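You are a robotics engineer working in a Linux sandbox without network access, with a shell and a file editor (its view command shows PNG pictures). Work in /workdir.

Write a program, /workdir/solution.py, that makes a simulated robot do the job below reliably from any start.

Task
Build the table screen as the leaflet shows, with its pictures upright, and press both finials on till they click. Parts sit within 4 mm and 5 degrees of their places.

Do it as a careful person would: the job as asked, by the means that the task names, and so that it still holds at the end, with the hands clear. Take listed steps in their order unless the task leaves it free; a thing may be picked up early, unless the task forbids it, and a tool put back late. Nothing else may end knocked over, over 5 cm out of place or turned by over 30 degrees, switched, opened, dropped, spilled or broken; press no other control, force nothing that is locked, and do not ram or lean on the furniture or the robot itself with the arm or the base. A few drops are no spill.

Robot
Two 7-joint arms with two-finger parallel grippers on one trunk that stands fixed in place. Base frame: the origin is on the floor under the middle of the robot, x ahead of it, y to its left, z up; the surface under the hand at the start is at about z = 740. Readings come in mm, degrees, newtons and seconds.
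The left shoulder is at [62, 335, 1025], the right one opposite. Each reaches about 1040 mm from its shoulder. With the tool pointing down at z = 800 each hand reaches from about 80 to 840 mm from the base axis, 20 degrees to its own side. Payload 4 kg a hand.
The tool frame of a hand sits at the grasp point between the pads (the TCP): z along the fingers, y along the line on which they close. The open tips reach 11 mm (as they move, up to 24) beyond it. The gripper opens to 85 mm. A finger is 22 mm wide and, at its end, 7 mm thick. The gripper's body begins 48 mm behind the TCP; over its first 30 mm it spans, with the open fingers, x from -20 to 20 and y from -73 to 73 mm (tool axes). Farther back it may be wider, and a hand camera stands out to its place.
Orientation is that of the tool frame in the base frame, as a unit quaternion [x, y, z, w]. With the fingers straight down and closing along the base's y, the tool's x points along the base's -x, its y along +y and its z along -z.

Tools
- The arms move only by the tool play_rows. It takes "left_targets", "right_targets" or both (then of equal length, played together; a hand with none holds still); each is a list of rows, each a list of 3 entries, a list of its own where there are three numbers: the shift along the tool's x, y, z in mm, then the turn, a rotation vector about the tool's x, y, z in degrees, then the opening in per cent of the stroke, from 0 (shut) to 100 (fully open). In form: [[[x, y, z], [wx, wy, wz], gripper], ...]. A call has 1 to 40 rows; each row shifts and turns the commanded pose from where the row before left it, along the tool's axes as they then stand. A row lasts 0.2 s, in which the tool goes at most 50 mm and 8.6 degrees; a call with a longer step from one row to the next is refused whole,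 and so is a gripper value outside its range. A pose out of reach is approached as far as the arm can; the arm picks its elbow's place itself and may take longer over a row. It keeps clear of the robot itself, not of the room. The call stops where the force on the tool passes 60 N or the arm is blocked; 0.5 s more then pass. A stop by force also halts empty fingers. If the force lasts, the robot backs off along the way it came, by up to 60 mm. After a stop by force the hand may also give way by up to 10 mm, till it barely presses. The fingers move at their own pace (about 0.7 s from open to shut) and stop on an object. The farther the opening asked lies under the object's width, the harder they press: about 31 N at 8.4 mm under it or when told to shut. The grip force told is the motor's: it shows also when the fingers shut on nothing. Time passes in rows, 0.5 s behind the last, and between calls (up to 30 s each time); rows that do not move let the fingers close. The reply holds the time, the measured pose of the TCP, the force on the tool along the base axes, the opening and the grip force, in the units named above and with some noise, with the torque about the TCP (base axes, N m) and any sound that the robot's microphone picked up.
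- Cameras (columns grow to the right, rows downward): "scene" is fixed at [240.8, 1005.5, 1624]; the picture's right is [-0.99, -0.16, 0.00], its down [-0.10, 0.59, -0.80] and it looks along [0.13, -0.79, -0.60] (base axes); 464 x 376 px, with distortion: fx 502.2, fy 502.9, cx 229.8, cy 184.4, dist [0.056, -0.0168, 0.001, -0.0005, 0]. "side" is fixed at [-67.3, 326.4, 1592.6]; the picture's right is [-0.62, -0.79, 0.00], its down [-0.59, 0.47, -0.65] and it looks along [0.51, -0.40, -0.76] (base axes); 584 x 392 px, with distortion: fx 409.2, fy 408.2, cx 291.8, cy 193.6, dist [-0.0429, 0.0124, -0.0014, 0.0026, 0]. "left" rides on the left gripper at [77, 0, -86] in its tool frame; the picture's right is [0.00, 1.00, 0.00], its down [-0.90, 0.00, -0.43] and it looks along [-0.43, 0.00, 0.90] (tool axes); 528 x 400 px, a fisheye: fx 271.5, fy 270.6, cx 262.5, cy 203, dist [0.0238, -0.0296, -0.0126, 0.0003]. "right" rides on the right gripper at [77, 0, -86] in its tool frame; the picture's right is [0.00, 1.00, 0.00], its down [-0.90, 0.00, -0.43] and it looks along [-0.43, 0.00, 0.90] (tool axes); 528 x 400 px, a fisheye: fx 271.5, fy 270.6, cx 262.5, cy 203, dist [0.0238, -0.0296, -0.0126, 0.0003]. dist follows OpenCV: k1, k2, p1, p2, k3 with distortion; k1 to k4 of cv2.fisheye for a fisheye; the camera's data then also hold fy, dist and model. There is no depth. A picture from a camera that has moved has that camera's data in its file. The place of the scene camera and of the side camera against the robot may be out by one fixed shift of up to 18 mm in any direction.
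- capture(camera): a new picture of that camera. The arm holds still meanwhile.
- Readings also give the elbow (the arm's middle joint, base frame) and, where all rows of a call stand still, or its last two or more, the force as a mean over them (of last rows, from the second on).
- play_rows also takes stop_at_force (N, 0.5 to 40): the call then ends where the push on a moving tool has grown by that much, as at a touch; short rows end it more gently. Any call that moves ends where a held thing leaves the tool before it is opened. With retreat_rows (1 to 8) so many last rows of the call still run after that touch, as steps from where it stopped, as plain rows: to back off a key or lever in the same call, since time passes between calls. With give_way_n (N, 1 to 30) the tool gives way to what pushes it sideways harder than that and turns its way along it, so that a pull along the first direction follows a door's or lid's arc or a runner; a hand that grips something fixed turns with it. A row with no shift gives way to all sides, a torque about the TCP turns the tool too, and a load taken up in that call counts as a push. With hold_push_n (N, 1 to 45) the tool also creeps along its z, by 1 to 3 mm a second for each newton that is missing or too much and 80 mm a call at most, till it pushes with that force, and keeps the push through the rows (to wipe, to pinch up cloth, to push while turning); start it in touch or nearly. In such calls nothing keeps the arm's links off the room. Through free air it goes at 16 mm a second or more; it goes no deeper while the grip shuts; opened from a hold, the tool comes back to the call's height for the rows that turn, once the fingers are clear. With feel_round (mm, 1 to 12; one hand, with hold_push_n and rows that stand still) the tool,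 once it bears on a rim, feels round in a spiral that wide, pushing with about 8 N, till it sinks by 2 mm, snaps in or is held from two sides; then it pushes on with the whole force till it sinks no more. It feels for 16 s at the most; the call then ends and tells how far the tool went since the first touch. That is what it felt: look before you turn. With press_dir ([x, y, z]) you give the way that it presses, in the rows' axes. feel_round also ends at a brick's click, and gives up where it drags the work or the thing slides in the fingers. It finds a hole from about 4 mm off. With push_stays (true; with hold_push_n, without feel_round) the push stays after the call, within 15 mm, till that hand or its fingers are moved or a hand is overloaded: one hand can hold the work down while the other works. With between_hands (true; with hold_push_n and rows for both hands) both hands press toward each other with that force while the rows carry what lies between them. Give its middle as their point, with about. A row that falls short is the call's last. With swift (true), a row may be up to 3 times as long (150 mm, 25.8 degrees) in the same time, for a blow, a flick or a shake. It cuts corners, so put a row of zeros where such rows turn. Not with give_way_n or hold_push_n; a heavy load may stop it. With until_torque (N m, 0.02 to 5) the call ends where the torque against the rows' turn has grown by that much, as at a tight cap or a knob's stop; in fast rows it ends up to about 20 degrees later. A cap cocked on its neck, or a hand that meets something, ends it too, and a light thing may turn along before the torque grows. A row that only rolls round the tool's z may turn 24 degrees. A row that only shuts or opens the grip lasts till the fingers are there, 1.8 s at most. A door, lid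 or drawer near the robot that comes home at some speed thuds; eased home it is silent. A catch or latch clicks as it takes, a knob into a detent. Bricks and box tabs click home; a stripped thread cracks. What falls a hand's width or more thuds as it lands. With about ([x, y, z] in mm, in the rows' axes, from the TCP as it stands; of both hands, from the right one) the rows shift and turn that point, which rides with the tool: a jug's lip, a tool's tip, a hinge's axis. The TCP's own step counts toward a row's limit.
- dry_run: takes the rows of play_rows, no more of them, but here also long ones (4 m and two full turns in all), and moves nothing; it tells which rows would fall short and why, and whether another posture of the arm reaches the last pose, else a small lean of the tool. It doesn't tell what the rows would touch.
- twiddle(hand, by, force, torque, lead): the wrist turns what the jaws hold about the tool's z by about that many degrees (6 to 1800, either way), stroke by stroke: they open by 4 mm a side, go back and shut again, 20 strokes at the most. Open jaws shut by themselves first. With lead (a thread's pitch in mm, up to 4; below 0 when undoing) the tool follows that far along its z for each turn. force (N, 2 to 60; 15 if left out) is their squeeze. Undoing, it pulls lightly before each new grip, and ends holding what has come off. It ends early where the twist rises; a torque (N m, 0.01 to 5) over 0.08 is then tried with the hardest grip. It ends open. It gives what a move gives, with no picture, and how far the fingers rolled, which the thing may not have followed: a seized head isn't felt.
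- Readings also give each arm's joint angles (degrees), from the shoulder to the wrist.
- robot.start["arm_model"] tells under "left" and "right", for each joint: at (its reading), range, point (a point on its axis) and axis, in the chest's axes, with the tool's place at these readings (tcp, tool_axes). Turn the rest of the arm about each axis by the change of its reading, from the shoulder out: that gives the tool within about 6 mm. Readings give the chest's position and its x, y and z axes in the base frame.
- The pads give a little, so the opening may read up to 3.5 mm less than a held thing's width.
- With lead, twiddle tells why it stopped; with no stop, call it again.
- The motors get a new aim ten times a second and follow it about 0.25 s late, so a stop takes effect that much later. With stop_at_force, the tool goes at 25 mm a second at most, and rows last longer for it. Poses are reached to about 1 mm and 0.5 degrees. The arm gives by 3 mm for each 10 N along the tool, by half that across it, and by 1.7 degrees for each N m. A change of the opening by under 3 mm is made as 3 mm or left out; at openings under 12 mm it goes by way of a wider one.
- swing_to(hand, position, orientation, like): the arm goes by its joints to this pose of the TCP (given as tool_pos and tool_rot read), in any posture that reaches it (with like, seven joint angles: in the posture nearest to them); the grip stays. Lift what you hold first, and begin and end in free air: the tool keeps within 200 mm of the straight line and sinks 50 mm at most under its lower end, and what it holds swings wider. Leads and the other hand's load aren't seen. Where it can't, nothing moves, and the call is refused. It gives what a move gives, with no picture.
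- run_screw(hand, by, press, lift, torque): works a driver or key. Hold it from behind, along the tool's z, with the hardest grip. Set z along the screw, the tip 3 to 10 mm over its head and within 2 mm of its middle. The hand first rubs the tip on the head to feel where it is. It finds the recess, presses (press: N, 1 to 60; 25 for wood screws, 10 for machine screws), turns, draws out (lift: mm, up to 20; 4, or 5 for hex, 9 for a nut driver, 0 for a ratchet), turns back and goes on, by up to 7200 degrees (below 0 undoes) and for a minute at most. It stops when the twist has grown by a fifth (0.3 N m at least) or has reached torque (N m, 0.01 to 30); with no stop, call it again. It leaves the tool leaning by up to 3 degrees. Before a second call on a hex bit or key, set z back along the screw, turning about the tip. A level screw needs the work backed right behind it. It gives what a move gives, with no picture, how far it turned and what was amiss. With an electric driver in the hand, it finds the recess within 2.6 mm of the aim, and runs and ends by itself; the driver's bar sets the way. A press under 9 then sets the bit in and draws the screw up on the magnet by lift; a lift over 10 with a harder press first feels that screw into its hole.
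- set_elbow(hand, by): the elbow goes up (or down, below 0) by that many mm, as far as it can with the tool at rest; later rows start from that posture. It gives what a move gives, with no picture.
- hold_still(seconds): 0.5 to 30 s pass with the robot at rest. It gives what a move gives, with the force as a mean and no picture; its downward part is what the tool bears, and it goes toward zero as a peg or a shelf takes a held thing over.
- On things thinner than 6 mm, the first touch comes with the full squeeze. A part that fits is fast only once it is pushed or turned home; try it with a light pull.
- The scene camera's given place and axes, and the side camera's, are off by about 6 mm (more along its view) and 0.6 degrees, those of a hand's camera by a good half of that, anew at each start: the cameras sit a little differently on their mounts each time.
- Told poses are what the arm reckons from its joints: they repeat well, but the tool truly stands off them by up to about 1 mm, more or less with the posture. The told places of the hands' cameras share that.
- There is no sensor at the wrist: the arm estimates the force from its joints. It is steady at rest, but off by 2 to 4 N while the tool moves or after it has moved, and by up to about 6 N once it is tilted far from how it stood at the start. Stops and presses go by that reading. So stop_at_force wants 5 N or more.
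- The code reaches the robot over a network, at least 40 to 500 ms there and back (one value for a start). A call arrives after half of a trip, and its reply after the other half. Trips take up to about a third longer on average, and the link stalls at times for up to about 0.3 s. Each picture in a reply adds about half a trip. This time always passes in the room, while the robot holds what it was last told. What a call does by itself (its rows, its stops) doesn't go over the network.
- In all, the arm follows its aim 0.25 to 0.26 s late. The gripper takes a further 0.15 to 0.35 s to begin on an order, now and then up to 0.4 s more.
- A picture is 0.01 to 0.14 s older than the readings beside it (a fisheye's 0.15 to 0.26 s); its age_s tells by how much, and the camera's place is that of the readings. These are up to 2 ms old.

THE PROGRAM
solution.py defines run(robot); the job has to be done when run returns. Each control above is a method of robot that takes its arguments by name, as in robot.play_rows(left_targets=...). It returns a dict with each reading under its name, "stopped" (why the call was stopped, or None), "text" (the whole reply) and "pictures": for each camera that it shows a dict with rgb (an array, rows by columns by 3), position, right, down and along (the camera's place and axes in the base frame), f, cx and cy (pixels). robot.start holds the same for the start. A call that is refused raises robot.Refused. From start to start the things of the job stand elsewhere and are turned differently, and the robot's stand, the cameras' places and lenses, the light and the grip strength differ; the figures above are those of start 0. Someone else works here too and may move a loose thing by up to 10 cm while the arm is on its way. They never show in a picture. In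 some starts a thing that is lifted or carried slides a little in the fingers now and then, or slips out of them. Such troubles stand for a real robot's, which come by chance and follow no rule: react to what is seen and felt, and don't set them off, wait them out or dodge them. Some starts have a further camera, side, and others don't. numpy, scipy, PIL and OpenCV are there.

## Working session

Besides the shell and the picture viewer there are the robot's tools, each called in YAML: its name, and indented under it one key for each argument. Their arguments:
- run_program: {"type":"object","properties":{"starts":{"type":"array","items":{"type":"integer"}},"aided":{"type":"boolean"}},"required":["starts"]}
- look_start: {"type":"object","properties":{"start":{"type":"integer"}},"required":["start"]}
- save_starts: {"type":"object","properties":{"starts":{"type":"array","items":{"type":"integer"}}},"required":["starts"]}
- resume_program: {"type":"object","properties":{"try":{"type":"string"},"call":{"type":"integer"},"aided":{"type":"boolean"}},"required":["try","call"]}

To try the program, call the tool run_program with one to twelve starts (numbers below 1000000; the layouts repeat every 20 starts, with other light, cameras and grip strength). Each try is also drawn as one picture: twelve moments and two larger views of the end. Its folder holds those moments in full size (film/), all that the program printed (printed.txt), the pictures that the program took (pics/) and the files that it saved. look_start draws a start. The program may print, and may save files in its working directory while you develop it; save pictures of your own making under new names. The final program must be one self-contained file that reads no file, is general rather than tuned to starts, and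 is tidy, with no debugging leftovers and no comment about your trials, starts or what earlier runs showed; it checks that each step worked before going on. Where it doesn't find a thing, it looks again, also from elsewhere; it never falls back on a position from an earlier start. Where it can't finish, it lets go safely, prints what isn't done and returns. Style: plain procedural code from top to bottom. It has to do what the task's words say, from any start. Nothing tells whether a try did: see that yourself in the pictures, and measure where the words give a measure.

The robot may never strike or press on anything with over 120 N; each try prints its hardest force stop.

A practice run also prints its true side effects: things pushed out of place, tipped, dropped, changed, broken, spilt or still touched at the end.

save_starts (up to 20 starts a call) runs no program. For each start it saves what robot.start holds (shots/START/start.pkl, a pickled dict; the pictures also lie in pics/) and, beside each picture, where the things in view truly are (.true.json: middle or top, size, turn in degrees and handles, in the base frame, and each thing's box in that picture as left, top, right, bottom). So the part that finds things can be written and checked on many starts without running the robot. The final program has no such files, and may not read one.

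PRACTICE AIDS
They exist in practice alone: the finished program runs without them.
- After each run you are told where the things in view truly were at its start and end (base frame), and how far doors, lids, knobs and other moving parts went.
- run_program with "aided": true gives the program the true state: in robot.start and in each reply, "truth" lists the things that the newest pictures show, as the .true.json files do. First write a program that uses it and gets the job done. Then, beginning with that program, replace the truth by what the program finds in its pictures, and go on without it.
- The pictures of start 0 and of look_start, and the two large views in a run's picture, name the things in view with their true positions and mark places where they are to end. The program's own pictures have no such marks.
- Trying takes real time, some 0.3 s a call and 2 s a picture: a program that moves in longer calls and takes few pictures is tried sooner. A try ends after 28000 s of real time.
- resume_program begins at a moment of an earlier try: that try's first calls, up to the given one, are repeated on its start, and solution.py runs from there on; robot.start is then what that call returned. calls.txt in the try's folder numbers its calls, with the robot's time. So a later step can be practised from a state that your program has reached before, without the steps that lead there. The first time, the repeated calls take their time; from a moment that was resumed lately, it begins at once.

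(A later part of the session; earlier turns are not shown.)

```bash
cd /workdir && cat tools/calls.py; cat runs/012_start12/notes.txt | cut -c1-220 | head -90
```

```text
import sys,pickle,numpy as np
np.set_printoptions(precision=1,suppress=True,linewidth=220)
L=pickle.load(open(sys.argv[1]+'/log.pkl','rb')); a=int(sys.argv[2]); b=int(sys.argv[3]) if len(sys.argv)>3 else len(L)
for i in range(a%len(L),min(b+1,len(L))):
    n,k,o=L[i]
    if not isinstance(o,dict): print(i,n,o); continue
    if n=='capture': print(i,'capture',k['camera']); continue
    h=k.get('hand') or ('left' if 'left_targets' in k else 'right' if 'right_targets' in k else None)
    if not h: print(i,n,o['time_s'],[(o[h+'_gripper_width'],o[h+'_ft_force']) for h in('left','right')]); continue
    rows=k.get(h+'_targets'); d=f"{len(rows)}r {np.sum([r[0] for r in rows],0)} {np.sum([r[1] for r in rows],0)} g{rows[-1][2]:.0f} {({x:v for x,v in k.items() if 'targets' not in x}) or ''}" if rows else np.array(k.get('like',0))
    extra=[l for l in o['text'].split('\n') if not l.startswith(('time_s','left','right','chest')) and l.strip()]
    print(i,n[:5],h[0],o['time_s'],d,'->',np.array(o[h+'_tool_pos']),'F',np.array(o[h+'_ft_force']),'w',o[h+'_gripper_width'],o[h+'_grip_force'],'q',np.round(o[h+'_joint angles']).astype(int),str(extra)[:int(sys.argv[4]) if len(sys.argv)>4 else 160] if extra else '')
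[26 t56] survey [('base', 0), ('leaflet', 0.87), ('post boa', 0.88), ('panel bo', 0.8), ('post', 0.87), ('post', 0.88), ('plum pan', 0.74), ('narrow p', 0.78), ('brace', 0.88), ('brace', 0.86), ('brace', 0.88), ('brace',
[30 t79] close r brace [0.99 1.41] 0.88 d [-0.5 -0.8  0.2  0.4  1.1 -0.7] E[-0.4 -1.6  0.6] y0.5 t0.9/0 | base 
[34 t86] grip r brace 9.9 cost 0.0
[40 t102] meas r brace 0.75 0.88 d [ 0.3 -0.4  1.2  0.  -0.7  0. ] E[ 0.7 -1.5  1.2] y0.1 t0.6/1 | base E[ 0.6 -1.3  1. ] y0.0 t0.0/0
[45 t107] meas r brace 0.83 0.88 d [ 0.  -0.3  0.7 -0.2 -0.2  0. ] E[ 0.9 -0.9  0.7] y-0.0 t0.3/0 | base E[ 0.6 -1.4  1.2] y0.0 t0.0/0
[52 t117] meas r brace 0.8 0.88 d [ 0.4 -0.1 -0.2  0.1 -0.4  0.3] E[ 0.7 -0.4  0.1] y0.3 t0.4/0 | base E[ 0.8 -1.1  1.2] y0.1 t0.0/0
[56 t128] close r brace [1.27 1.55] 0.86 d [ 1.   0.6  0.5  0.2  1.3 -0.8] E[ 1.1 -0.3  0.9] y-0.4 t1.5/0 | base 
[60 t135] grip r brace 9.9 cost 0.0
[68 t154] meas r brace 0.84 0.86 d [-0.8  0.3  1.5  0.  -2.1  0.1] E[ 0.2 -0.5  1.7] y0.4 t2.0/2 | base E[ 1.2 -1.2  1.1] y0.1 t0.0/0
[72 t157] meas r brace 0.8 0.86 d [ 0.2  0.1 -0.4  0.  -0.1  0.2] E[0.6 0.2 1.8] y0.0 t0.1/1 | base E[ 1.1 -1.   1.2] y0.1 t0.0/0
[77 t163] meas r brace 0.88 0.86 d [0.1 0.3 0.2 0.1 0.2 0.2] E[-0.2 -0.3  1.4] y0.3 t0.4/1 | base E[ 0.9 -1.1  1.1] y0.1 t0.0/0
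[84 t172] meas r brace 0.86 0.86 d [ 0.1 -0.2  0.1  0.1  0.   0.1] E[ 0.6 -0.6  0.4] y0.1 t0.1/0 | base E[ 1.1 -1.2  1.2] y0.1 t0.0/0
[90 t180] close r brace [0.76 0.6 ] 0.88 d [-0.2 -0.3 -0.7  0.5 -0.3 -0.1] E[-0.1 -1.2  0.3] y-0.6 t1.0/0 | base 
[94 t188] grip r brace 9.9 cost 1.0
[103 t224] meas r brace 0.75 0.88 d [-0.1 -0.4  1.2 -0.4  1.   0.1] E[ 0.2 -1.8 -0.2] y-0.1 t1.0/1 | base E[ 1.1 -1.3  1. ] y0.2 t0.0/0
[108 t230] meas r brace 0.72 0.88 d [-0.5 -0.2  0.5 -0.4  0.4  0. ] E[ 0.6 -2.5  0.4] y0.3 t0.6/0 | base E[ 0.9 -1.6  1.1] y0.2 t0.0/0
[110 t234] stop: stopped in row 8 (right hand): the force on the tool changed by as much as was asked; the commanded pose now lies on the row's line, as far along as the tool got ["stopped in row 8 (right hand): the forc
[111 t236] seat_part TROUBLE the brace catches on its way in
[111 t236] fit_part TROUBLE the brace catches on its way in
[116 t242] meas r brace 0.74 0.88 d [ 0.3 -0.3  0.1 -0.3 -0.1  0.1] E[ 0.9 -2.1  0.2] y0.5 t0.2/1 | base E[ 1.2 -1.3  1.1] y0.1 t0.0/0
[121 t247] meas r brace 0.75 0.88 d [-0.  -0.  -0.6 -0.3  0.2  0. ] E[ 0.9 -1.9 -0.5] y0.0 t0.6/1 | base E[ 0.9 -1.4  1. ] y0.2 t0.0/0
[123 t252] stop: stopped in row 8 (right hand): the force on the tool changed by as much as was asked; the commanded pose now lies on the row's line, as far along as the tool got ["stopped in row 8 (right hand): the forc
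[124 t253] seat_part TROUBLE the brace catches on its way in
[124 t253] fit_part TROUBLE the brace catches on its way in
[129 t257] meas r brace 0.75 0.88 d [-0.5 -0.1 -0.1 -0.2 -0.4 -0. ] E[ 0.6 -3.  -0.7] y0.0 t0.4/1 | base E[ 0.9 -1.6  1. ] y0.2 t0.0/0
[134 t262] meas r brace 0.71 0.88 d [ 0.7 -0.   0.7 -0.1  0.8  0. ] E[ 0.3 -1.8 -1.1] y0.2 t1.1/1 | base E[ 1.2 -1.4  0.9] y0.2 t0.0/0
[141 t272] meas r brace 0.7 0.88 d [ 0.1 -0.1 -1.3 -0.3 -0.4 -0.2] E[ 0.4 -1.9 -1.2] y-0.0 t0.5/0 | base E[ 1.  -1.8  1. ] y-0.2 t0.0/0
[147 t281] close r brace [1.27 0.77] 0.93 d [-1.  -0.  -0.7  0.7  0.4  0.1] E[-0.7 -1.2 -0.3] y0.5 t0.3/0 | base 
[151 t288] grip r brace 9.9 cost 0.0
[159 t306] meas r brace 0.8 0.93 d [ 0.7 -0.8  2.  -0.5 -0.6 -0.3] E[-0.1 -0.8  0.6] y-0.7 t0.8/0 | base E[ 0.3 -0.8  0.9] y-0.4 t0.0/0
[164 t312] meas r brace 0.73 0.93 d [ 0.7  0.1 -0.4  0.3  0.9  0. ] E[ 0.1 -1.5  0. ] y-0.4 t0.9/1 | base E[ 0.2 -0.8  1. ] y-0.4 t0.0/0
[166 t315] stop: stopped in row 6 (right hand): the force on the tool changed by as much as was asked; the commanded pose now lies on the row's line, as far along as the tool got ["stopped in row 6 (right hand): the forc
[167 t317] seat_part TROUBLE the brace catches on its way in
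[167 t317] fit_part TROUBLE the brace catches on its way in
[172 t321] meas r brace 0.78 0.93 d [-0.5 -0.8  1.2 -0.1 -0.3 -0.1] E[ 0.2 -0.8  0.9] y-0.4 t0.4/0 | base E[ 0.3 -0.8  0.9] y-0.4 t0.0/0
[177 t326] meas r brace 0.69 0.93 d [ 0.1  0.  -0.1  0.3  0.4  0.1] E[-0.5 -1.3  0.5] y-0.2 t0.6/0 | base E[ 0.2 -0.7  1.1] y-0.4 t0.0/0
[184 t336] meas r brace 0.75 0.93 d [ 0.5 -0.4 -1.4 -0.7  0.1  0. ] E[-1.   0.1 -1.2] y-0.4 t0.7/0 | base E[ 0.3 -0.9  1. ] y-0.3 t0.0/0
[190 t356] close r post [1.45 0.43] 0.87 d [ 0.1 -0.9  1.1  0.4 -0.   0.1] E[ 0.5 -0.8  0.9] y-0.5 t0.3/0 | base 
[194 t363] grip r post 20.1 cost 0.0
[203 t380] meas r post 0.78 0.87 d [-0.4  0.7  0.5  0.4 -0.4 -0.9] E[ 0.3 -1.6  1.4] y-1.0 t0.7/1 | base E[ 0.6 -1.2  0.8] y-0.4 t0.0/0
[208 t387] meas r post 0.79 0.87 d [-0.1 -0.1  0.9  0.  -0.2 -0.6] E[ 0.8 -1.1  1.4] y-2.2 t0.4/0 | base E[ 0.8 -1.3  0.6] y-0.3 t0.0/0
[213 t394] meas r post 0.72 0.87 d [ 0.2 -0.2 -0.5 -0.1  0.1 -0.3] E[ 0.5 -1.4  1.2] y-1.5 t0.3/1 | base E[ 0.8 -1.3  0.5] y-0.3 t0.0/0
[215 t398] stop: stopped in row 7 (right hand): the force on the tool changed by as much as was asked; the commanded pose now lies on the row's line, as far along as the tool got ["stopped in row 7 (right hand): the forc
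[216 t402] seat_part TROUBLE the post catches on its way in
[216 t402] fit_part TROUBLE the post catches on its way in
[221 t406] meas r post 0.79 0.87 d [ 0.3  0.3  0.   0.1 -0.4 -0.4] E[-0.2 -1.1  0.6] y-2.6 t0.4/1 | base E[ 0.5 -1.2  0.5] y-0.3 t0.0/0
[226 t414] meas r post 0.79 0.87 d [ 0.2 -0.4  0.6 -0.  -0.  -0.3] E[-0.2 -1.   1. ] y-2.4 t0.3/1 | base E[ 0.7 -1.1  0.4] y-0.2 t0.0/0
[231 t421] meas r post 0.76 0.87 d [ 0.2  0.1  0.  -0.   0.2 -0.2] E[-0.3 -0.6  1.4] y-2.6 t0.2/1 | base E[ 0.6 -1.1  0.4] y-0.2 t0.0/0
[233 t425] stop: stopped in row 7 (right hand): the force on the tool changed by as much as was asked; the commanded pose now lies on the row's line, as far along as the tool got ["stopped in row 7 (right hand): the forc
[234 t429] seat_part TROUBLE the post catches on its way in
[234 t429] fit_part TROUBLE the post catches on its way in
[239 t432] meas r post 0.77 0.87 d [-0.7  0.3 -0.5 -0.1  0.1 -0.2] E[ 0.1 -1.8  0.8] y-3.3 t0.1/1 | base E[ 0.5 -1.4  0.4] y-0.3 t0.0/0
[244 t440] meas r post 0.75 0.87 d [ 0.1 -0.1  1.1  0.1 -0.2 -0.5] E[-0.1 -0.9  1.6] y-2.7 t0.2/1 | base E[ 0.7 -1.4  0.3] y-0.2 t0.0/0
[249 t447] meas r post 0.73 0.87 d [ 0.4 -0.1  0.3  0.   0.  -0.2] E[ 0.1 -1.4  1. ] y-3.4 t0.3/1 | base E[ 0.6 -1.1  0.4] y-0.2 t0.0/0
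[251 t451] stop: stopped in row 6 (right hand): the force on the tool changed by as much as was asked; the commanded pose now lies on the row's line, as far along as the tool got ["stopped in row 6 (right hand): the forc
[252 t455] seat_part TROUBLE the post catches on its way in
[252 t455] fit_part TROUBLE the post catches on its way in
[267 t514] survey [('base', 0), ('leaflet', 0.87), ('post boa', 0.88), ('panel bo', 0.8), ('post', 0.88), ('plum pan', 0.74), ('narrow p', 0.78), ('top rail', 0.8), ('middle r', 0.75), ('finial', 0.77), ('finial', 0.66),
[272 t526] meas r post 0.82 0.87 d [-0.3 -0.3  0.1 -0.4 -0.3  0.9] E[-0.3 -0.3  0.9] y-2.3 t0.6/0 | base E[ 0.6 -1.4  0.5] y-0.3 t0.0/0
[277 t534] meas r post 0.82 0.87 d [-0.5 -0.   0.3  0.2  0.4  0.7] E[ 0.8 -1.2  1.6] y-1.5 t0.7/1 | base E[ 0.8 -1.2  0.6] y-0.2 t0.0/0
[282 t541] meas r post 0.78 0.87 d [ 0.2  0.1  0.4  0.2 -0.2  0.2] E[ 0.1 -1.2  1.5] y-2.0 t0.3/1 | base E[ 0.8 -1.5  0.6] y-0.2 t0.0/0
[284 t545] stop: stopped in row 6 (right hand): the force on the tool changed by as much as was asked; the commanded pose now lies on the row's line, as far along as the tool got ["stopped in row 6 (right hand): the forc
[285 t549] seat_part TROUBLE the post catches on its way in
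[285 t549] fit_part TROUBLE the post catches on its way in
[290 t556] meas r post 0.83 0.87 d [-0.2  0.5 -0.6  0.1  0.1 -0.5] E[ 0.7 -1.6  1.5] y-2.5 t0.3/1 | base E[ 0.7 -1.3  0.5] y-0.3 t0.0/0
[295 t564] meas r post 0.81 0.87 d [ 0.2 -0.4  0.6 -0.  -0.3 -0.3] E[ 0.3 -1.   1.4] y-2.8 t0.3/1 | base E[ 0.8 -1.3  0.4] y-0.2 t0.0/0
[300 t570] meas r post 0.76 0.87 d [-0.2 -0.2  0.  -0.2  0.4 -0.1] E[ 0.6 -1.6  1.5] y-2.4 t0.2/1 | base E[ 0.6 -1.2  0.5] y-0.2 t0.0/0
[302 t574] stop: stopped in row 6 (right hand): the force on the tool changed by as much as was asked; the commanded pose now lies on the row's line, as far along as the tool got ["stopped in row 6 (right hand): the forc
[303 t578] seat_part TROUBLE the post catches on its way in
[303 t578] fit_part TROUBLE the post catches on its way in
[308 t582] meas r post 0.78 0.87 d [ 0.2  0.3 -0.4  0.1 -0.4 -0.2] E[-0.  -0.8  1.3] y-2.6 t0.4/1 | base E[ 0.7 -1.1  0.4] y-0.3 t0.0/0
[313 t590] meas r post 0.76 0.87 d [-0.2 -0.   0.6 -0.   0.3 -0.1] E[-0.  -0.8  1.4] y-3.2 t0.6/1 | base E[ 0.9 -1.3  0.4] y-0.2 t0.0/0
[318 t596] meas r post 0.73 0.87 d [ 0.2  0.2 -0.  -0.2 -0.1 -0.1] E[ 0.1 -0.8  0.7] y-3.3 t0.1/1 | base E[ 0.7 -1.4  0.5] y-0.1 t0.0/0
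[320 t600] stop: stopped in row 6 (right hand): the force on the tool changed by as much as was asked; the commanded pose now lies on the row's line, as far along as the tool got ["stopped in row 6 (right hand): the forc
[321 t605] seat_part TROUBLE the post catches on its way in
[321 t605] fit_part TROUBLE the post catches on its way in
[337 t644] survey [('base', 0), ('leaflet', 0.87), ('post boa', 0.88), ('panel bo', 0.8), ('post', 0.88), ('plum pan', 0.74), ('narrow p', 0.78), ('top rail', 0.8), ('middle r', 0.75), ('finial', 0.77), ('finial', 0.66),
[343 t659] meas r post 0.83 0.87 d [-0.1 -0.7  0.1 -0.3 -0.   0.9] E[ 0.2 -0.9  1.5] y-2.1 t0.5/1 | base E[ 0.7 -1.2  0.5] y-0.3 t0.0/0
[348 t667] meas r post 0.83 0.87 d [-0.2 -0.1  0.9 -0.  -0.2  0.2] E[ 0.  -0.2  1.9] y-1.9 t0.2/1 | base E[ 0.7 -1.3  0.4] y-0.2 t0.0/0
[353 t674] meas r post 0.8 0.87 d [ 0.  -0.1  0.7  0.4  0.1  0.4] E[ 0.6 -0.4  2.4] y-1.5 t0.5/1 | base E[ 0.8 -1.4  0.4] y-0.2 t0.0/0
[355 t678] stop: stopped in row 5 (right hand): the force on the tool changed by as much as was asked; the commanded pose now lies on the row's line, as far along as the tool got ["stopped in row 5 (right hand): the forc
[356 t682] seat_part TROUBLE the post catches on its way in
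[356 t682] fit_part TROUBLE the post catches on its way in
[361 t688] meas r post 0.79 0.87 d [ 0.3  0.8 -0.7 -0.1 -0.2 -0.3] E[-0.4 -0.8  1.2] y-1.3 t0.2/1 | base E[ 0.5 -1.1  0.4] y-0.3 t0.0/0
[366 t696] meas r post 0.79 0.87 d [-0.1 -0.2  0.4  0.1  0.  -0.8] E[ 0.5 -1.3  1.1] y-2.1 t0.2/1 | base E[ 0.7 -1.2  0.4] y-0.2 t0.0/0
[371 t703] meas r post 0.75 0.87 d [-0.8  0.1 -0.4  0.   0.5  0. ] E[ 0.3 -1.   1.3] y-2.3 t0.3/1 | base E[ 0.4 -1.3  0.4] y-0.2 t0.0/0
[373 t707] stop: stopped in row 6 (right hand): the force on the tool changed by as much as was asked; the commanded pose now lies on the row's line, as far along as the tool got ["stopped in row 6 (right hand): the forc
[374 t711] seat_part TROUBLE the post catches on its way in
[374 t711] fit_part TROUBLE the post catches on its way in
[380 t734] LAID DOWN
```

```bash
cd /workdir && python tools/calls.py runs/012_start12 106 111 0; python tools/calls.py runs/012_start12 210 216 0;  python tools/calls.py runs/012_start12 229 234 0; for s in 0 1 4 5 8 10 13 17 19; do echo == $s; grep -n "TROUBLE" runs/012_start$s/notes.txt | grep -v fit_part | cut -c1-100 | awk '{$1="";$2="";print}' | uniq -c; done
```

```text
106 hold_still 229.9 [(85.3, [1.2, 0.9, -0.6]), (9.9, [1.6, 0.8, 0.6])]
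107 capture right
108 capture left
109 play_ r 231.9 1r [0.2 0.1 0.2] [0.3 0.3 0.2] g0 {'stop_at_force': 10} -> [395.4  63.  840.5] F [ 0.   1.  -1.4] w 9.9 43.7 q [46 36 -2 99 -2 37 14] 
110 play_ r 234.2 11r [-3.3  0.3 20.2] [-0. -0.  0.] g0 {'stop_at_force': 8} -> [395.8  62.6 832.9] F [-0.6  0.4 -0.9] w 9.9 44.0 q [46 37 -2 99 -2 36 14] 
111 play_ r 236.2 6r [  4.4  -0.4 -28.2] [ 0.  0. -0.] g0 {'stop_at_force': 15} -> [395.5  63.2 861.6] F [ 0.5  1.  -1.2] w 9.9 43.6 q [46 34 -3 97 -2 40 13] 
210 play_ r 393.0 15r [-0.3 -0.4 44. ] [-0.  0. -0.] g0 {'stop_at_force': 8} -> [522.9 -34.2 953.6] F [ 1.2  1.4 -0.9] w 20.1 44.0 q [32 36  0 72  1 71 28] 
211 hold_still 394.2 [(85.3, [-0.8, 1.7, -1.2]), (20.1, [1.2, 1.3, -0.8])]
212 capture right
213 capture left
214 play_ r 396.1 1r [ 0.   0.4 -0.4] [ 0.1 -0.1 -0.3] g0 {'stop_at_force': 10} -> [522.9 -34.2 953.6] F [ 1.2  1.3 -0.8] w 20.1 44.1 q [32 36  0 72  1 71 28] 
215 play_ r 398.2 14r [-0.2 -0.2 26.5] [ 0. -0. -0.] g0 {'stop_at_force': 8} -> [523.8 -34.6 949.9] F [1.5 0.3 1.1] w 20.1 44.2 q [32 37 -1 73  1 70 28] 
216 play_ r 402.4 17r [  0.3   0.8 -83.8] [ 0.  0. -0.] g0 {'stop_at_force': 15} -> [ 522.9  -35.2 1033.2] F [ 0.5  1.7 -1.5] w 20.1 43.4 q [32 34 -1 62  1 84 28] 
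229 hold_still 420.6 [(85.3, [-0.9, 1.7, -0.6]), (20.1, [0.9, -0.2, -1.1])]
230 capture right
231 capture left
232 play_ r 422.5 1r [ 0.2  0.4 -0.4] [ 0.2 -0.  -0.2] g0 {'stop_at_force': 10} -> [523.8 -35.  954.3] F [ 0.6  0.5 -1.1] w 20.1 43.3 q [32 36 -2 72  1 71 29] 
233 play_ r 424.6 14r [-0.2 -0.3 26.5] [ 0. -0.  0.] g0 {'stop_at_force': 8} -> [524.1 -34.6 949.8] F [1.9 0.8 0. ] w 20.1 44.3 q [32 37 -2 72  2 70 29] 
234 play_ r 428.7 17r [  0.2   0.9 -83.8] [ 0.  0. -0.] g0 {'stop_at_force': 15} -> [ 524.   -35.7 1033.2] F [ 0.5  1.5 -2.3] w 20.1 43.9 q [32 34 -2 62  2 84 29] 
== 0
      2   seat_part TROUBLE the brace catches on its way in
      2   seat_part TROUBLE the finial has slid in the fingers
== 1
      1   seat_part TROUBLE the brace has slid in the fingers
      1   seat_part TROUBLE the top rail catches on its way in
      1   seat_part TROUBLE the top rail has slid in the fingers
      1   seat_part TROUBLE the top rail does not sit in its place
      1   seat_part TROUBLE the top rail catches on its way in
      1   seat_part TROUBLE the top rail has slid in the fingers
      1   survey TROUBLE the base is not to be seen
      1   seat_part TROUBLE the top rail does not sit in its place
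== 4
      8   seat_part TROUBLE the finial catches on its way in
== 5
      1   seat_part TROUBLE the plum panel does not sit in its place
      1   seat_part TROUBLE the finial catches on its way in
== 8
      5   seat_part TROUBLE the brace catches on its way in
      2   seat_part TROUBLE the brace has slid in the fingers
      1   seat_part TROUBLE the finial has slid in the fingers
== 10
      3   seat_part TROUBLE the brace catches on its way in
      1   seat_part TROUBLE the narrow panel catches on its way in
      1   seat_part TROUBLE the plum panel catches on its way in
== 13
      8   seat_part TROUBLE the brace catches on its way in
== 17
      1   seat_part TROUBLE the top rail catches on its way in
      1   seat_part TROUBLE the top rail has slid in the fingers
      1   measure TROUBLE the base is not where it was
      1   seat_part TROUBLE the base is not where it was
      1   measure TROUBLE the base is not where it was
      1   seat_part TROUBLE the base is not where it was
      1   seat_part TROUBLE the finial has slid in the fingers
      3   seat_part TROUBLE the right hand has no clear way
      1   survey TROUBLE the base is not to be seen
      1   seat_part TROUBLE the right hand has no clear way
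      1   lay_down TROUBLE the right hand has no clear way
== 19
      8   seat_part TROUBLE the post catches on its way in
```

```bash
cd /workdir && ls runs/012_start12 runs/012_start12/pics | head -30; python - <<'E'
import pickle,numpy as np
L=pickle.load(open('runs/012_start12/log.pkl','rb'))
for i in (212,213,215):
    n,k,o=L[i]
    print(i,n, o.keys() if i==215 else '')
    for t in o.get('truth') or []:
        if t['name'] in ('grooved post','screen base'): print(t)
print(L[215][2]['text'])
E
```

```text
runs/012_start12:
calls.txt
film
film.png
log.pkl
notes.txt
pics
printed.txt
snaps.pkl
solution.py

runs/012_start12/pics:
000_left.json
000_left.png
000_right.json
000_right.png
000_scene.json
000_scene.png
000_side.json
000_side.png
004_left.json
004_left.png
009_left.json
009_left.png
013_left.json
013_left.png
017_left.json
017_left.png
022_right.json
022_right.png
212 capture 
{'name': 'screen base', 'centre': [454.0, 6.0, 756.0], 'size': [192.0, 124.0, 33.0], 'yaw': -30.0, 'tilt': 0, 'foot_top_z': [740.0, 773.0]}
{'name': 'grooved post', 'centre': [524.0, -34.0, 878.0], 'size': [20.0, 20.0, 203.0], 'yaw': 151.0, 'tilt': 1, 'foot_top_z': [777.0, 980.0]}
{'name': 'grooved post', 'centre': [615.0, -370.0, 851.0], 'size': [20.0, 20.0, 203.0], 'yaw': -180.0, 'tilt': 0, 'foot_top_z': [750.0, 953.0]}
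213 capture 
{'name': 'screen base', 'centre': [454.0, 6.0, 756.0], 'size': [192.0, 124.0, 33.0], 'yaw': -30.0, 'tilt': 0, 'foot_top_z': [740.0, 773.0]}
{'name': 'grooved post', 'centre': [524.0, -34.0, 878.0], 'size': [20.0, 20.0, 203.0], 'yaw': 151.0, 'tilt': 1, 'foot_top_z': [777.0, 980.0]}
{'name': 'grooved post', 'centre': [615.0, -370.0, 851.0], 'size': [20.0, 20.0, 203.0], 'yaw': -180.0, 'tilt': 0, 'foot_top_z': [750.0, 953.0]}
215 play_rows dict_keys(['stopped', 'text', 'time_s', 'left_tool_pos', 'left_tool_rot', 'left_ft_force', 'left_moment', 'left_gripper_width', 'left_grip_force', 'left_joint angles', 'left_elbow', 'right_tool_pos', 'right_tool_rot', 'right_ft_force', 'right_moment', 'right_gripper_width', 'right_grip_force', 'right_joint angles', 'right_elbow', "right joints allow a turn about the tool's z of", 'chest position', 'chest axes', 'stopped in row 7 (right hand)', 'truth', 'pictures'])
{'name': 'screen base', 'centre': [454.0, 6.0, 756.0], 'size': [192.0, 124.0, 33.0], 'yaw': -30.0, 'tilt': 0, 'foot_top_z': [740.0, 773.0]}
{'name': 'grooved post', 'centre': [525.0, -35.0, 874.0], 'size': [20.0, 20.0, 203.0], 'yaw': 152.0, 'tilt': 1, 'foot_top_z': [773.0, 976.0]}
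{'name': 'grooved post', 'centre': [615.0, -370.0, 851.0], 'size': [20.0, 20.0, 203.0], 'yaw': -180.0, 'tilt': 0, 'foot_top_z': [750.0, 953.0]}
time_s: 398.2
left_tool_pos: [428.1, 17.2, 955.1]
left_tool_rot: [0.244, 0.9, -0.095, 0.35]
left_ft_force: [-0.8, 1.6, -1.2]
left_moment: [0.11, -0.07, 0.07]
left_gripper_width: 85.3
left_grip_force: 0.0
left_joint angles: [46.7, 12.6, -1.1, 130.8, -69.2, -12.7, -124.2]
left_elbow: [127.2, 267.0, 1435.0]
right_tool_pos: [523.8, -34.6, 949.9]
right_tool_rot: [0.859, 0.511, 0.004, 0.003]
right_ft_force: [1.5, 0.3, 1.1]
right_moment: [-0.18, 0.38, 0.02]
right_gripper_width: 20.1
right_grip_force: 44.2
right_joint angles: [32.3, 36.6, -0.6, 72.6, 0.9, 70.3, 28.4]
right_elbow: [275.1, -201.1, 1363.0]
right joints allow a turn about the tool's z of: [240.0, -180.0]
chest position: [0.0, 0.0, 1024.9]
chest axes: [[1.0, 0.0, 0.0], [0.0, 1.0, 0.0], [0.0, 0.0, 1.0]]
stopped in row 7 (right hand): the force on the tool changed by as much as was asked; the commanded pose now lies on the row's line, as far along as the tool got
```

```bash
cd /workdir && cat > tools/stops.py <<'E'
import sys,pickle,numpy as np
np.set_printoptions(precision=1,suppress=True,linewidth=220)
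for d in sys.argv[1:]:
    L=pickle.load(open(d+'/log.pkl','rb'))
    print('==',d)
    for i,(n,k,o) in enumerate(L):
        if isinstance(o,dict) and o.get('stopped'):
            h='left' if 'left_targets' in k else 'right'
            p=np.array(o[h+'_tool_pos']); T=o.get('truth') or []
            T=[t for t in T if t['name'] not in('screen base','screen leaflet','post board','panel board')]
            b=[t for t in o.get('truth') or [] if t['name']=='screen base']
            if not T or not b: print(i,'?',o['stopped'][:60]); continue
            t=min(T,key=lambda t:np.linalg.norm(p-t['centre'])); b=b[0]
            a=np.radians(b['yaw']); R=np.array([[np.cos(a),np.sin(a)],[-np.sin(a),np.cos(a)]])
            print(i,h[0],t['name'],R@(np.array(t['centre'])-b['centre'])[:2],'foot',t['foot_top_z'][0]-773,'dyaw',(t['yaw']-b['yaw']+45)%90-45,'tilt',t['tilt'],'F',o[h+'_ft_force'],k.get('stop_at_force'),'base',b['centre'],b['yaw'])
E
python tools/stops.py runs/012_start{0,1,4,5,8,10,13,17,19}
```

```text
== runs/012_start0
116 r carved brace [-80.3  33.4] foot -2.0 dyaw 0.0 tilt 0 F [0.6, -0.6, -1.1] 8 base [388.0, -7.0, 756.0] -127.0
164 r carved brace [-81.7 -32.8] foot 0.0 dyaw 0.0 tilt 1 F [0.6, -0.6, -0.9] 8 base [388.0, -7.0, 756.0] -127.0
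== runs/012_start1
147 r carved brace [-80.5 -32. ] foot -14.0 dyaw 0.0 tilt 0 F [-2.0, -1.0, 1.6] 8 base [329.0, 21.0, 756.0] -33.0
331 l top rail [-154.6  221.5] foot -19.0 dyaw 38.0 tilt 0 F [1.0, 0.4, -1.0] 20 base [329.0, 21.0, 756.0] -33.0
384 l top rail [0. 0.] foot 159.0 dyaw 0.0 tilt 7 F [2.8, 0.1, 0.5] 8 base [329.0, 21.0, 756.0] -33.0
== runs/012_start4
47 r carved brace [80.2 32.9] foot -14.0 dyaw -1.0 tilt 1 F [0.4, -1.0, 0.0] 8 base [479.0, 102.0, 756.0] -101.0
== runs/012_start5
436 r brass finial [-83.4   1.6] foot 183.0 dyaw 28.0 tilt 1 F [1.2, 0.3, -0.9] 8 base [498.0, 10.0, 756.0] 15.0
545 r brass finial [-82.7   0.4] foot 173.0 dyaw 22.0 tilt 1 F [1.0, 0.4, 2.0] 8 base [498.0, 10.0, 756.0] 15.0
== runs/012_start8
119 r carved brace [ 80.2 -32.4] foot -2.0 dyaw 1.0 tilt 3 F [0.3, -0.4, 0.8] 8 base [389.0, 111.0, 756.0] 16.0
132 r carved brace [ 80.2 -32.4] foot -1.0 dyaw 1.0 tilt 2 F [0.6, -0.9, 0.4] 8 base [389.0, 111.0, 756.0] 16.0
145 r carved brace [ 80.5 -31.4] foot -1.0 dyaw 1.0 tilt 2 F [1.2, -1.0, 1.7] 8 base [389.0, 111.0, 756.0] 16.0
175 r carved brace [ 80.5 -31.4] foot -1.0 dyaw 1.0 tilt 2 F [-0.6, -1.1, 1.0] 8 base [389.0, 111.0, 756.0] 16.0
219 r carved brace [80.2 33. ] foot -1.0 dyaw 0.0 tilt 2 F [1.1, -1.6, 0.6] 8 base [389.0, 111.0, 756.0] 17.0
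536 r brass finial [-83.5   0.4] foot 173.0 dyaw -10.0 tilt 2 F [-0.6, -0.5, 4.3] 8 base [389.0, 111.0, 756.0] 17.0
== runs/012_start10
82 r carved brace [ 81.  -34.2] foot -14.0 dyaw 0.0 tilt 2 F [-0.2, 1.1, 3.5] 8 base [443.0, -90.0, 756.0] -101.0
151 r carved brace [-81.4 -32.1] foot 0.0 dyaw 0.0 tilt 2 F [0.1, 0.7, 2.5] 8 base [442.0, -90.0, 756.0] -101.0
164 r carved brace [-81.4 -32.1] foot 0.0 dyaw 0.0 tilt 1 F [-0.9, 1.2, 2.1] 8 base [442.0, -90.0, 756.0] -101.0
177 r carved brace [-80.2 -32.9] foot 0.0 dyaw 0.0 tilt 1 F [-0.8, 0.2, 2.1] 8 base [442.0, -90.0, 756.0] -101.0
323 l narrow panel [1.  0.2] foot 44.0 dyaw 0.0 tilt 2 F [-1.2, 1.1, 2.3] 8 base [443.0, -91.0, 756.0] -100.0
415 l plum blossom panel [ 3.3 -1.4] foot 54.0 dyaw 0.0 tilt 2 F [0.1, -0.1, 1.0] 8 base [443.0, -91.0, 756.0] -100.0
== runs/012_start13
54 r carved brace [79.6 33.6] foot -14.0 dyaw -1.0 tilt 1 F [1.1, -1.7, 3.2] 8 base [443.0, 96.0, 756.0] -39.0
84 r carved brace [ 80.5 -32.6] foot -3.0 dyaw 0.0 tilt 0 F [1.4, -2.3, 0.8] 8 base [442.0, 96.0, 756.0] -39.0
97 r carved brace [ 79.2 -31.1] foot 0.0 dyaw 0.0 tilt 1 F [1.6, -0.5, 1.1] 8 base [442.0, 96.0, 756.0] -39.0
110 r carved brace [ 77.8 -30.9] foot 0.0 dyaw 0.0 tilt 1 F [0.1, -0.8, 3.2] 8 base [442.0, 96.0, 756.0] -39.0
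143 r carved brace [ 77.  -31.6] foot 0.0 dyaw 0.0 tilt 1 F [0.8, -0.5, 1.9] 8 base [442.0, 96.0, 756.0] -39.0
156 r carved brace [ 78.4 -31.7] foot 0.0 dyaw 0.0 tilt 1 F [0.3, -0.7, 2.1] 8 base [442.0, 96.0, 756.0] -39.0
169 r carved brace [ 77.8 -30.9] foot 0.0 dyaw 0.0 tilt 1 F [0.9, -0.3, 2.6] 8 base [442.0, 96.0, 756.0] -39.0
199 r carved brace [ 77.8 -30.9] foot 0.0 dyaw 0.0 tilt 1 F [1.4, -0.6, 2.4] 8 base [442.0, 96.0, 756.0] -39.0
212 r carved brace [ 77.8 -30.9] foot 0.0 dyaw 0.0 tilt 1 F [1.6, -0.7, 2.6] 8 base [442.0, 96.0, 756.0] -39.0
== runs/012_start17
363 r top rail [-1.1  0.9] foot 159.0 dyaw 0.0 tilt 8 F [1.3, -0.8, -0.3] 8 base [383.0, 29.0, 756.0] 175.0
== runs/012_start19
181 r grooved post [-79.7   1.3] foot -20.0 dyaw 0.0 tilt 0 F [-1.1, 2.1, 1.0] 8 base [387.0, -109.0, 756.0] 121.0
199 r grooved post [-80.3   0.4] foot -20.0 dyaw 0.0 tilt 0 F [-1.7, 1.6, 0.2] 8 base [387.0, -109.0, 756.0] 121.0
212 r grooved post [-81.1   0.9] foot 0.0 dyaw 0.0 tilt 1 F [-1.0, 0.9, 1.0] 8 base [387.0, -109.0, 756.0] 121.0
242 r grooved post [-81.1   0.9] foot 0.0 dyaw 1.0 tilt 1 F [-1.6, -0.5, 0.8] 8 base [387.0, -109.0, 756.0] 121.0
255 r grooved post [-81.1   0.9] foot 0.0 dyaw 1.0 tilt 1 F [-0.6, 2.8, 1.1] 8 base [387.0, -109.0, 756.0] 121.0
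268 r grooved post [-80.3   0.4] foot 0.0 dyaw 2.0 tilt 1 F [-1.3, 1.3, 0.9] 8 base [387.0, -109.0, 756.0] 121.0
299 r grooved post [-81.6   0.1] foot 0.0 dyaw 1.0 tilt 1 F [-1.2, 0.0, 0.2] 8 base [387.0, -109.0, 756.0] 121.0
318 r grooved post [  8.9 -96.4] foot -34.0 dyaw 0.0 tilt 5 F [-1.1, 1.9, 1.1] 8 base [406.0, -146.0, 756.0] 123.0
```

```bash
cd /workdir && cat > tools/notes.sh <<'E'
#!/bin/bash
# notes.sh run from to
awk -v a=$2 -v b=$3 '{n=substr($1,2)+0; if(n>=a&&n<=b) print}' runs/$1/notes.txt | grep -v "fit_part TROUBLE" | sed -e 's/: the force on the tool.*//' | cut -c1-${4:-200}
E
chmod +x tools/notes.sh; tools/notes.sh 012_start13 60 135; echo; tools/notes.sh 012_start19 285 330; echo; grep -n "finial" runs/012_start4/notes.txt | cut -c1-200| head -20
```

```text
[65 t148] close r brace [1.1 1. ] 0.8 d [ 0.9 -0.  -0.6  0.4  0.9  0.2] E[-0.1 -0.1  0. ] y-0.2 t0.5/0 | base 
[69 t155] grip r brace 9.9 cost 0.0
[77 t172] meas r brace 0.84 0.8 d [ 1.6  0.2  0.   0.3 -0.5  0.1] E[-1.2 -2.4 -0.4] y0.4 t0.4/0 | base E[-2.1 -0.8  0.1] y-0.1 t0.0/0
[82 t178] meas r brace 0.79 0.8 d [ 0.3  0.1  0.2  0.2 -0.  -0. ] E[-1.9 -1.4  0.1] y-0.1 t0.1/1 | base E[-2.2 -0.8  0.2] y-0.0 t0.0/0
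[84 t182] stop: stopped in row 7 (right hand)
[85 t184] seat_part TROUBLE the brace catches on its way in
[90 t188] meas r brace 0.82 0.8 d [-0.1  0.2  0.   0.2 -0.1  0. ] E[-1.7 -2.3  0.2] y-0.1 t0.4/0 | base E[-1.4 -0.6  0.2] y-0.1 t0.0/0
[95 t193] meas r brace 0.78 0.8 d [ 0.3  0.2 -0.2  0.2 -0.3 -0.1] E[-0.9 -2.4 -0.8] y-0.2 t0.3/1 | base E[-1.2 -0.7  0.3] y-0.1 t0.0/0
[97 t197] stop: stopped in row 7 (right hand)
[98 t199] seat_part TROUBLE the brace catches on its way in
[103 t202] meas r brace 0.8 0.8 d [-0.6 -0.1  0.   0.1  0.4 -0. ] E[-1.  -2.3 -0.8] y-0.2 t0.3/1 | base E[-1.2 -0.5  0.1] y-0.1 t0.0/0
[108 t207] meas r brace 0.8 0.8 d [ 0.   0.2  0.3 -0.1 -0.3 -0.1] E[-1.  -2.7 -0.7] y-0.3 t0.1/1 | base E[-1.2 -0.4  0.3] y-0.1 t0.0/0
[110 t211] stop: stopped in row 7 (right hand)
[111 t213] seat_part TROUBLE the brace catches on its way in
[130 t271] survey [('base', 0), ('leaflet', 0.7), ('post boa', 0.78), ('panel bo', 0.75), ('post', 0.83), ('post', 0.82), ('plum pan', 0.83), ('narrow p', 0.87), ('brace', 0.82), ('brace', 0.91), ('to

[285 t590] survey [('base', 0), ('leaflet', 0.67), ('post boa', 0.87), ('panel bo', 0.65), ('post', 0.91), ('plum pan', 0.76), ('narrow p', 0.61), ('top rail', 0.61), ('middle r', 0.75), ('finial', 0.
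[292 t608] meas r post 0.73 0.86 d [ 0.3 -0.5  0.5  0.4 -0.3 -0.1] E[-0.9 -0.1 14.9] y-1.7 t0.5/1 | base E[-0.5 -0.4  0.5] y-0.6 t0.0/0
[297 t614] meas r post 0.71 0.86 d [-0.1  0.1  2.6  0.   0.2  0.2] E[-0.8 -0.8 17.1] y-1.5 t0.2/1 | base E[-0.5 -0.7  0.5] y-0.6 t0.0/0
[299 t619] stop: stopped in row 14 (right hand)
[300 t622] seat_part TROUBLE the post catches on its way in
[305 t630] meas r post 0.64 0.86 d [ 0.   0.4 -2.9  0.3  0.1 -0.2] E[-1.2  0.  14.7] y-1.7 t0.4/1 | base E[-0.1 -0.7  0.4] y-0.5 t0.0/0
[310 t637] meas r post 0.7 0.86 d [ 0.2 -0.2  4.   0.   0.1  0. ] E[-1.3 -0.7 17.9] y-2.6 t0.4/1 | base E[-0.3 -0.5  0.3] y-0.4 t0.0/0
[313 t646] seat_part TROUBLE the post catches on its way in
[318 t660] stop: stopped in row 13 (right hand)
[320 t663] LAID DOWN

1:[26 t63] survey [('base', 0), ('leaflet', 0.77), ('post boa', 0.84), ('panel bo', 0.66), ('post', 0.86), ('post', 0.88), ('plum pan', 0.79), ('narrow p', 0.69), ('brace', 0.9), ('brace', 0.88), ('br
57:[347 t713] close r finial [1.9  9.24] 0.6 d [ 0.9  0.1  1.7 -8.8  2.9 -0. ] E[-7.   4.   2.3] y-163.7 t61.1/125 | base 
58:[351 t720] grip r finial 17.9 cost 6.0
59:[363 t748] meas r finial 0.62 0.6 d [-3.  -0.4 -0.1  0.2 -3.1  0. ] E[-0.9 -0.2  7.3] y10.5 t3.1/174 | base E[-1.4  0.1  0.8] y-0.1 t0.0/0
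60:[366 t753] seat_part TROUBLE the finial catches on its way in
61:[366 t753] fit_part TROUBLE the finial catches on its way in
62:[371 t757] meas r finial 0.58 0.6 d [ 0.3  0.  -1.1  0.1  0.1 -0.1] E[-0.5  0.5  6.9] y-24.5 t0.2/177 | base E[-1.   0.6  0.7] y-0.2 t0.0/0
63:[374 t763] seat_part TROUBLE the finial catches on its way in
64:[374 t763] fit_part TROUBLE the finial catches on its way in
65:[379 t766] meas r finial 0.67 0.6 d [-0.1 -0.1 -0.  -0.4  0.8 -0.1] E[-0.8  0.2  6.6] y-137.1 t0.9/177 | base E[-1.   0.5  0.6] y-0.2 t0.0/0
66:[382 t772] seat_part TROUBLE the finial catches on its way in
67:[382 t772] fit_part TROUBLE the finial catches on its way in
68:[398 t833] survey [('base', 0), ('leaflet', 0.77), ('post boa', 0.84), ('panel bo', 0.66), ('finial', 0.55), ('brace', 0.9), ('brace', 0.88), ('brace', 0.87), ('brace', 0.92), ('post', 0.86), ('pos
69:[405 t854] meas r finial 0.65 0.6 d [-0.1 -0.1  0.3 -0.2 -1.8  0.2] E[-0.9  1.5  7.8] y0.8 t1.7/176 | base E[-1.7  2.1  0.9] y-0.0 t0.0/0
70:[408 t859] seat_part TROUBLE the finial catches on its way in
71:[408 t859] fit_part TROUBLE the finial catches on its way in
72:[413 t863] meas r finial 0.66 0.6 d [-0.2  0.4 -0.3  0.4 -0.3 -0.1] E[-0.9  1.4  7. ] y51.8 t0.4/178 | base E[-1.8  2.   1. ] y-0.0 t0.0/0
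73:[416 t868] seat_part TROUBLE the finial catches on its way in
74:[416 t868] fit_part TROUBLE the finial catches on its way in
75:[421 t872] meas r finial 0.63 0.6 d [ 0.2  0.2 -0.4 -0.   0.8 -0.1] E[-1.1  1.6  6.9] y-151.4 t0.7/178 | base E[-1.8  1.7  1.2] y-0.1 t0.0/0
```

```bash
cd /workdir && tools/notes.sh 012_start19 150 216; python tools/calls.py runs/012_start19 160 183 0 | grep -v capture;  python tools/calls.py runs/012_start19 311 320 0 | grep -v capture
```

```text
[155 t327] close r post [0.57 0.43] 0.86 d [-0.5  0.2 -0.  -0.4  0.1  0.2] E[ 0.  -0.7  1. ] y0.1 t0.3/0 | base 
[159 t334] grip r post 20.0 cost 0.0
[169 t352] meas r post 0.69 0.86 d [ 0.2  0.2 -1.  -0.4 -0.2 -0.1] E[-0.3 -0.5 19.6] y-0.4 t0.6/0 | base E[-0.4 -0.4  0.5] y-0.5 t0.0/0
[174 t359] meas r post 0.67 0.86 d [-0.4 -0.1 -1.2  0.4  0.  -0.3] E[-0.7 -0.7 18.3] y-0.7 t0.4/1 | base E[-0.2 -0.7  0.5] y-0.5 t0.0/0
[179 t365] meas r post 0.61 0.86 d [ 0.1  0.   2.3 -0.  -0.1 -0.2] E[-0.6 -0.5 19.9] y-0.8 t0.2/0 | base E[-0.  -0.8  0.6] y-0.3 t0.0/0
[181 t369] stop: stopped in row 7 (right hand)
[182 t373] seat_part TROUBLE the post catches on its way in
[187 t376] meas r post 0.67 0.86 d [ 0.1  0.3 -2.1 -0.1 -0.1  0.3] E[-0.3 -0.4 18. ] y-0.1 t0.3/0 | base E[-0.4 -0.7  0.5] y-0.4 t0.0/0
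[192 t383] meas r post 0.7 0.86 d [ 0.2 -0.2 -2.9  0.1 -0.   0.2] E[ 0.2 -0.5 14.8] y-0.3 t0.3/1 | base E[-0.2 -0.5  0.5] y-0.4 t0.0/0
[197 t389] meas r post 0.68 0.86 d [ 0.  -0.  -1.1 -0.1 -0.  -0.1] E[ 0.1 -0.5 13.9] y-0.4 t0.1/0 | base E[-0.1 -0.8  0.6] y-0.4 t0.0/0
[199 t393] stop: stopped in row 10 (right hand)
[200 t397] seat_part TROUBLE the post catches on its way in
[205 t400] meas r post 0.64 0.86 d [ 0.4  0.4 -0.1 -0.2 -0.3 -0.2] E[-0.7 -0.5 13.6] y-0.7 t0.3/0 | base E[-0.2 -0.6  0.4] y-0.5 t0.0/0
[210 t407] meas r post 0.76 0.86 d [ 0.1 -0.1 -0.1  0.2 -0.1 -0.1] E[-0.3 -0.4 14. ] y-0.7 t0.3/0 | base E[-0.3 -0.8  0.4] y-0.5 t0.0/0
[212 t412] stop: stopped in row 15 (right hand)
[213 t415] seat_part TROUBLE the post catches on its way in
160 play_ r 335.9 9r [  0.2   0.  -40. ] [-0. -0. -0.] g0 {'stop_at_force': 20} -> [ 540.2 -341.8  966.4] F [-2.   1.6 -1.2] w 20.0 25.1 q [-2 27  0 86  0 67 94] 
161 play_ r 337.0 2r [  0.2   0.  -35. ] [-0. -0. -0.] g0  -> [ 539.8 -342.1 1001.9] F [-1.5  1.2 -1.1] w 20.0 25.6 q [-2 25  0 82  0 73 94] 
162 swing r 342.1 [22.3 13.2  0.  93.5  0.  73.3  8.2] -> [ 426.8 -177.  1034.7] F [-0.8  0.6 -1.1] w 20.0 26.0 q [24 13  2 94 -1 73  9] 
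163 play_ l 343.5 3r [ 11.5 -61.7 -31. ] [-0. -0.  0.] g100  -> [329.1 124.2 963.4] F [-1.6  2.   1.9] w 85.2 0.1 q [ -10   30    2  128  -59   75 -122] 
164 swing l 346.9 [   9.    27.1  -11.8  129.4  -29.    22.7 -145.4] -> [349.1 142.9 818.5] F [-2.5  0.2  0.3] w 85.2 0.1 q [  10   27  -11  129  -30   23 -145] 
165 swing l 350.3 [  28.8   24.3  -25.   131.4    1.1  -29.3 -169. ] -> [ 386.7 -113.5  963.5] F [-1.5  2.3 -0.1] w 85.2 0.0 q [  26   25  -30  131   -3  -29 -164] 
166 play_ l 351.3 2r [45.   0.3 29.8] [ 0. -0.  0.] g100  -> [ 387.1 -113.8  908.7] F [-1.3  1.7  1.4] w 85.2 0.0 q [  24   36  -33  134   -6  -42 -156] 
167 hold_still 352.5 [(85.2, [-1.3, 1.5, 1.5]), (20.0, [-1.5, 0.9, -0.6])]
170 play_ r 353.8 1r [ 0.7  0.4 -0.9] [-0.2 -0.4 -0.1] g0 {'stop_at_force': 10} -> [ 427.3 -177.8 1035.7] F [-1.3  0.9 -0.7] w 20.0 25.9 q [24 13  2 93  0 74  9] 
171 play_ r 358.2 19r [ 0.2 -0.1 36. ] [0. 0. 0.] g0 {'stop_at_force': 8} -> [ 427.3 -177.2  999.7] F [-0.2  0.4 -0.1] w 20.0 25.6 q [24 15  2 98  0 68  8] 
172 hold_still 359.3 [(85.2, [-1.3, 1.7, 1.6]), (20.0, [-0.3, 0.3, -0.1])]
175 play_ r 360.6 1r [-0.5 -0.  -1.1] [ 0.1  0.3 -0.3] g0 {'stop_at_force': 10} -> [ 427.4 -177.2 1000.6] F [-0.3  0.2 -0.1] w 20.0 25.3 q [24 15  2 98  0 68  8] 
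176 play_ r 364.2 15r [ 0.1 -0.1 44. ] [-0. -0.  0.] g0 {'stop_at_force': 8} -> [ 427.1 -177.4  957. ] F [-0.9  2.8  0.4] w 20.0 26.0 q [ 24  17   2 103   0  59   9] 
177 hold_still 365.3 [(85.2, [-1.4, 1.4, 1.4]), (20.0, [-0.9, 2.8, 0.4])]
180 play_ r 366.6 1r [0.4 0.1 1.8] [-0.1 -0.  -0.3] g0 {'stop_at_force': 10} -> [ 427.1 -177.5  955.4] F [-1.   2.5  0.4] w 20.0 25.4 q [ 24  18   2 103   0  59   9] 
181 play_ r 368.6 14r [ 0.  -0.1 26.5] [-0.  0. -0.] g0 {'stop_at_force': 8} -> [ 426.9 -177.6  950.1] F [-1.1  2.1  1. ] w 20.0 26.1 q [ 24  18   2 104   0  58   9] 
182 play_ r 372.6 17r [  0.1   0.2 -84.8] [-0. -0.  0.] g0 {'stop_at_force': 15} -> [ 426.8 -177.3 1034.9] F [-1.1  0.2  0.7] w 20.0 25.5 q [24 13  2 94  0 73  9] 
183 swing r 373.5 [22.4 13.2  0.  93.5  0.3 73.3  8.8] -> [ 426.7 -177.3 1034.5] F [-1.1  0.2  0.7] w 20.0 25.6 q [24 13  2 94  0 73  9] 
311 play_ r 638.1 1r [-0.1 -0.   3.7] [ 0.1  0.1 -0.1] g0 {'stop_at_force': 10} -> [ 428.4 -177.7 1000.7] F [-0.9  0.  -1. ] w 20.0 25.7 q [21 14 -2 99  1 66  9] 
312 play_ r 641.7 15r [-0.7 -0.5 44. ] [ 0. -0. -0.] g0 {'stop_at_force': 8} -> [ 429.  -177.4  959. ] F [-3.8  0.3  4.5] w 20.0 26.1 q [ 23  17   0 103   0  59  10] 
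313 play_ r 645.5 16r [  1.3   0.8 -77.5] [ 0. -0. -0.] g0 {'stop_at_force': 15} -> [ 429.5 -177.1 1034.1] F [-0.7  1.9 -5.6] w 20.4 26.3 q [23 13  0 94  0 72 10] 
314 swing l 649.7 [ 33.6  22.3  25.6 109.7   8.5  19.6 132.7] -> [605.6 261.4 953.3] F [-0.4 -3.  -0.4] w 85.2 0.0 q [ 31  22  22 110  13  20 129] 
315 swing l 653.8 [ -2.8  12.   25.   83.8  -5.1  85.3 107.7] -> [ 431.1  480.  1101.4] F [-0.5 -1.5 -1.4] w 85.2 0.1 q [ -4  12  24  84  -5  85 107] 
316 swing r 655.8 [30.6 25.3  0.  76.1  0.  78.6  2.3] -> [ 480.4  -78.9 1033.2] F [-1.3  0.9 -0.2] w 20.4 25.9 q [29 26 -2 76  0 79  2] 
317 play_ r 657.0 3r [ 0. -0. 70.] [ 0.  0. -0.] g0  -> [480.1 -79.5 964.3] F [-2.2  1.3  1.1] w 20.4 26.0 q [30 28 -2 85  1 67  1] 
318 play_ r 660.2 16r [ 0. -0. 45.] [ 0.  0. -0.] g0 {'stop_at_force': 8} -> [481.1 -79.1 937.4] F [-1.1  1.9  1.1] w 20.4 26.0 q [30 30 -2 87  1 63  1] 
319 play_ r 661.4 1r [0 0 0] [0 0 0] g38  -> [481.  -79.1 937.4] F [-0.9  2.1 -0.1] w 32.4 0.1 q [30 30 -2 87  1 63  1] 
320 play_ r 663.4 7r [  0.  -0. -65.] [-0.  0. -0.] g38  -> [ 480.3  -79.2 1002.3] F [-1.3  0.8  0. ] w 32.4 0.1 q [29 27 -2 80  1 73  1] 
```

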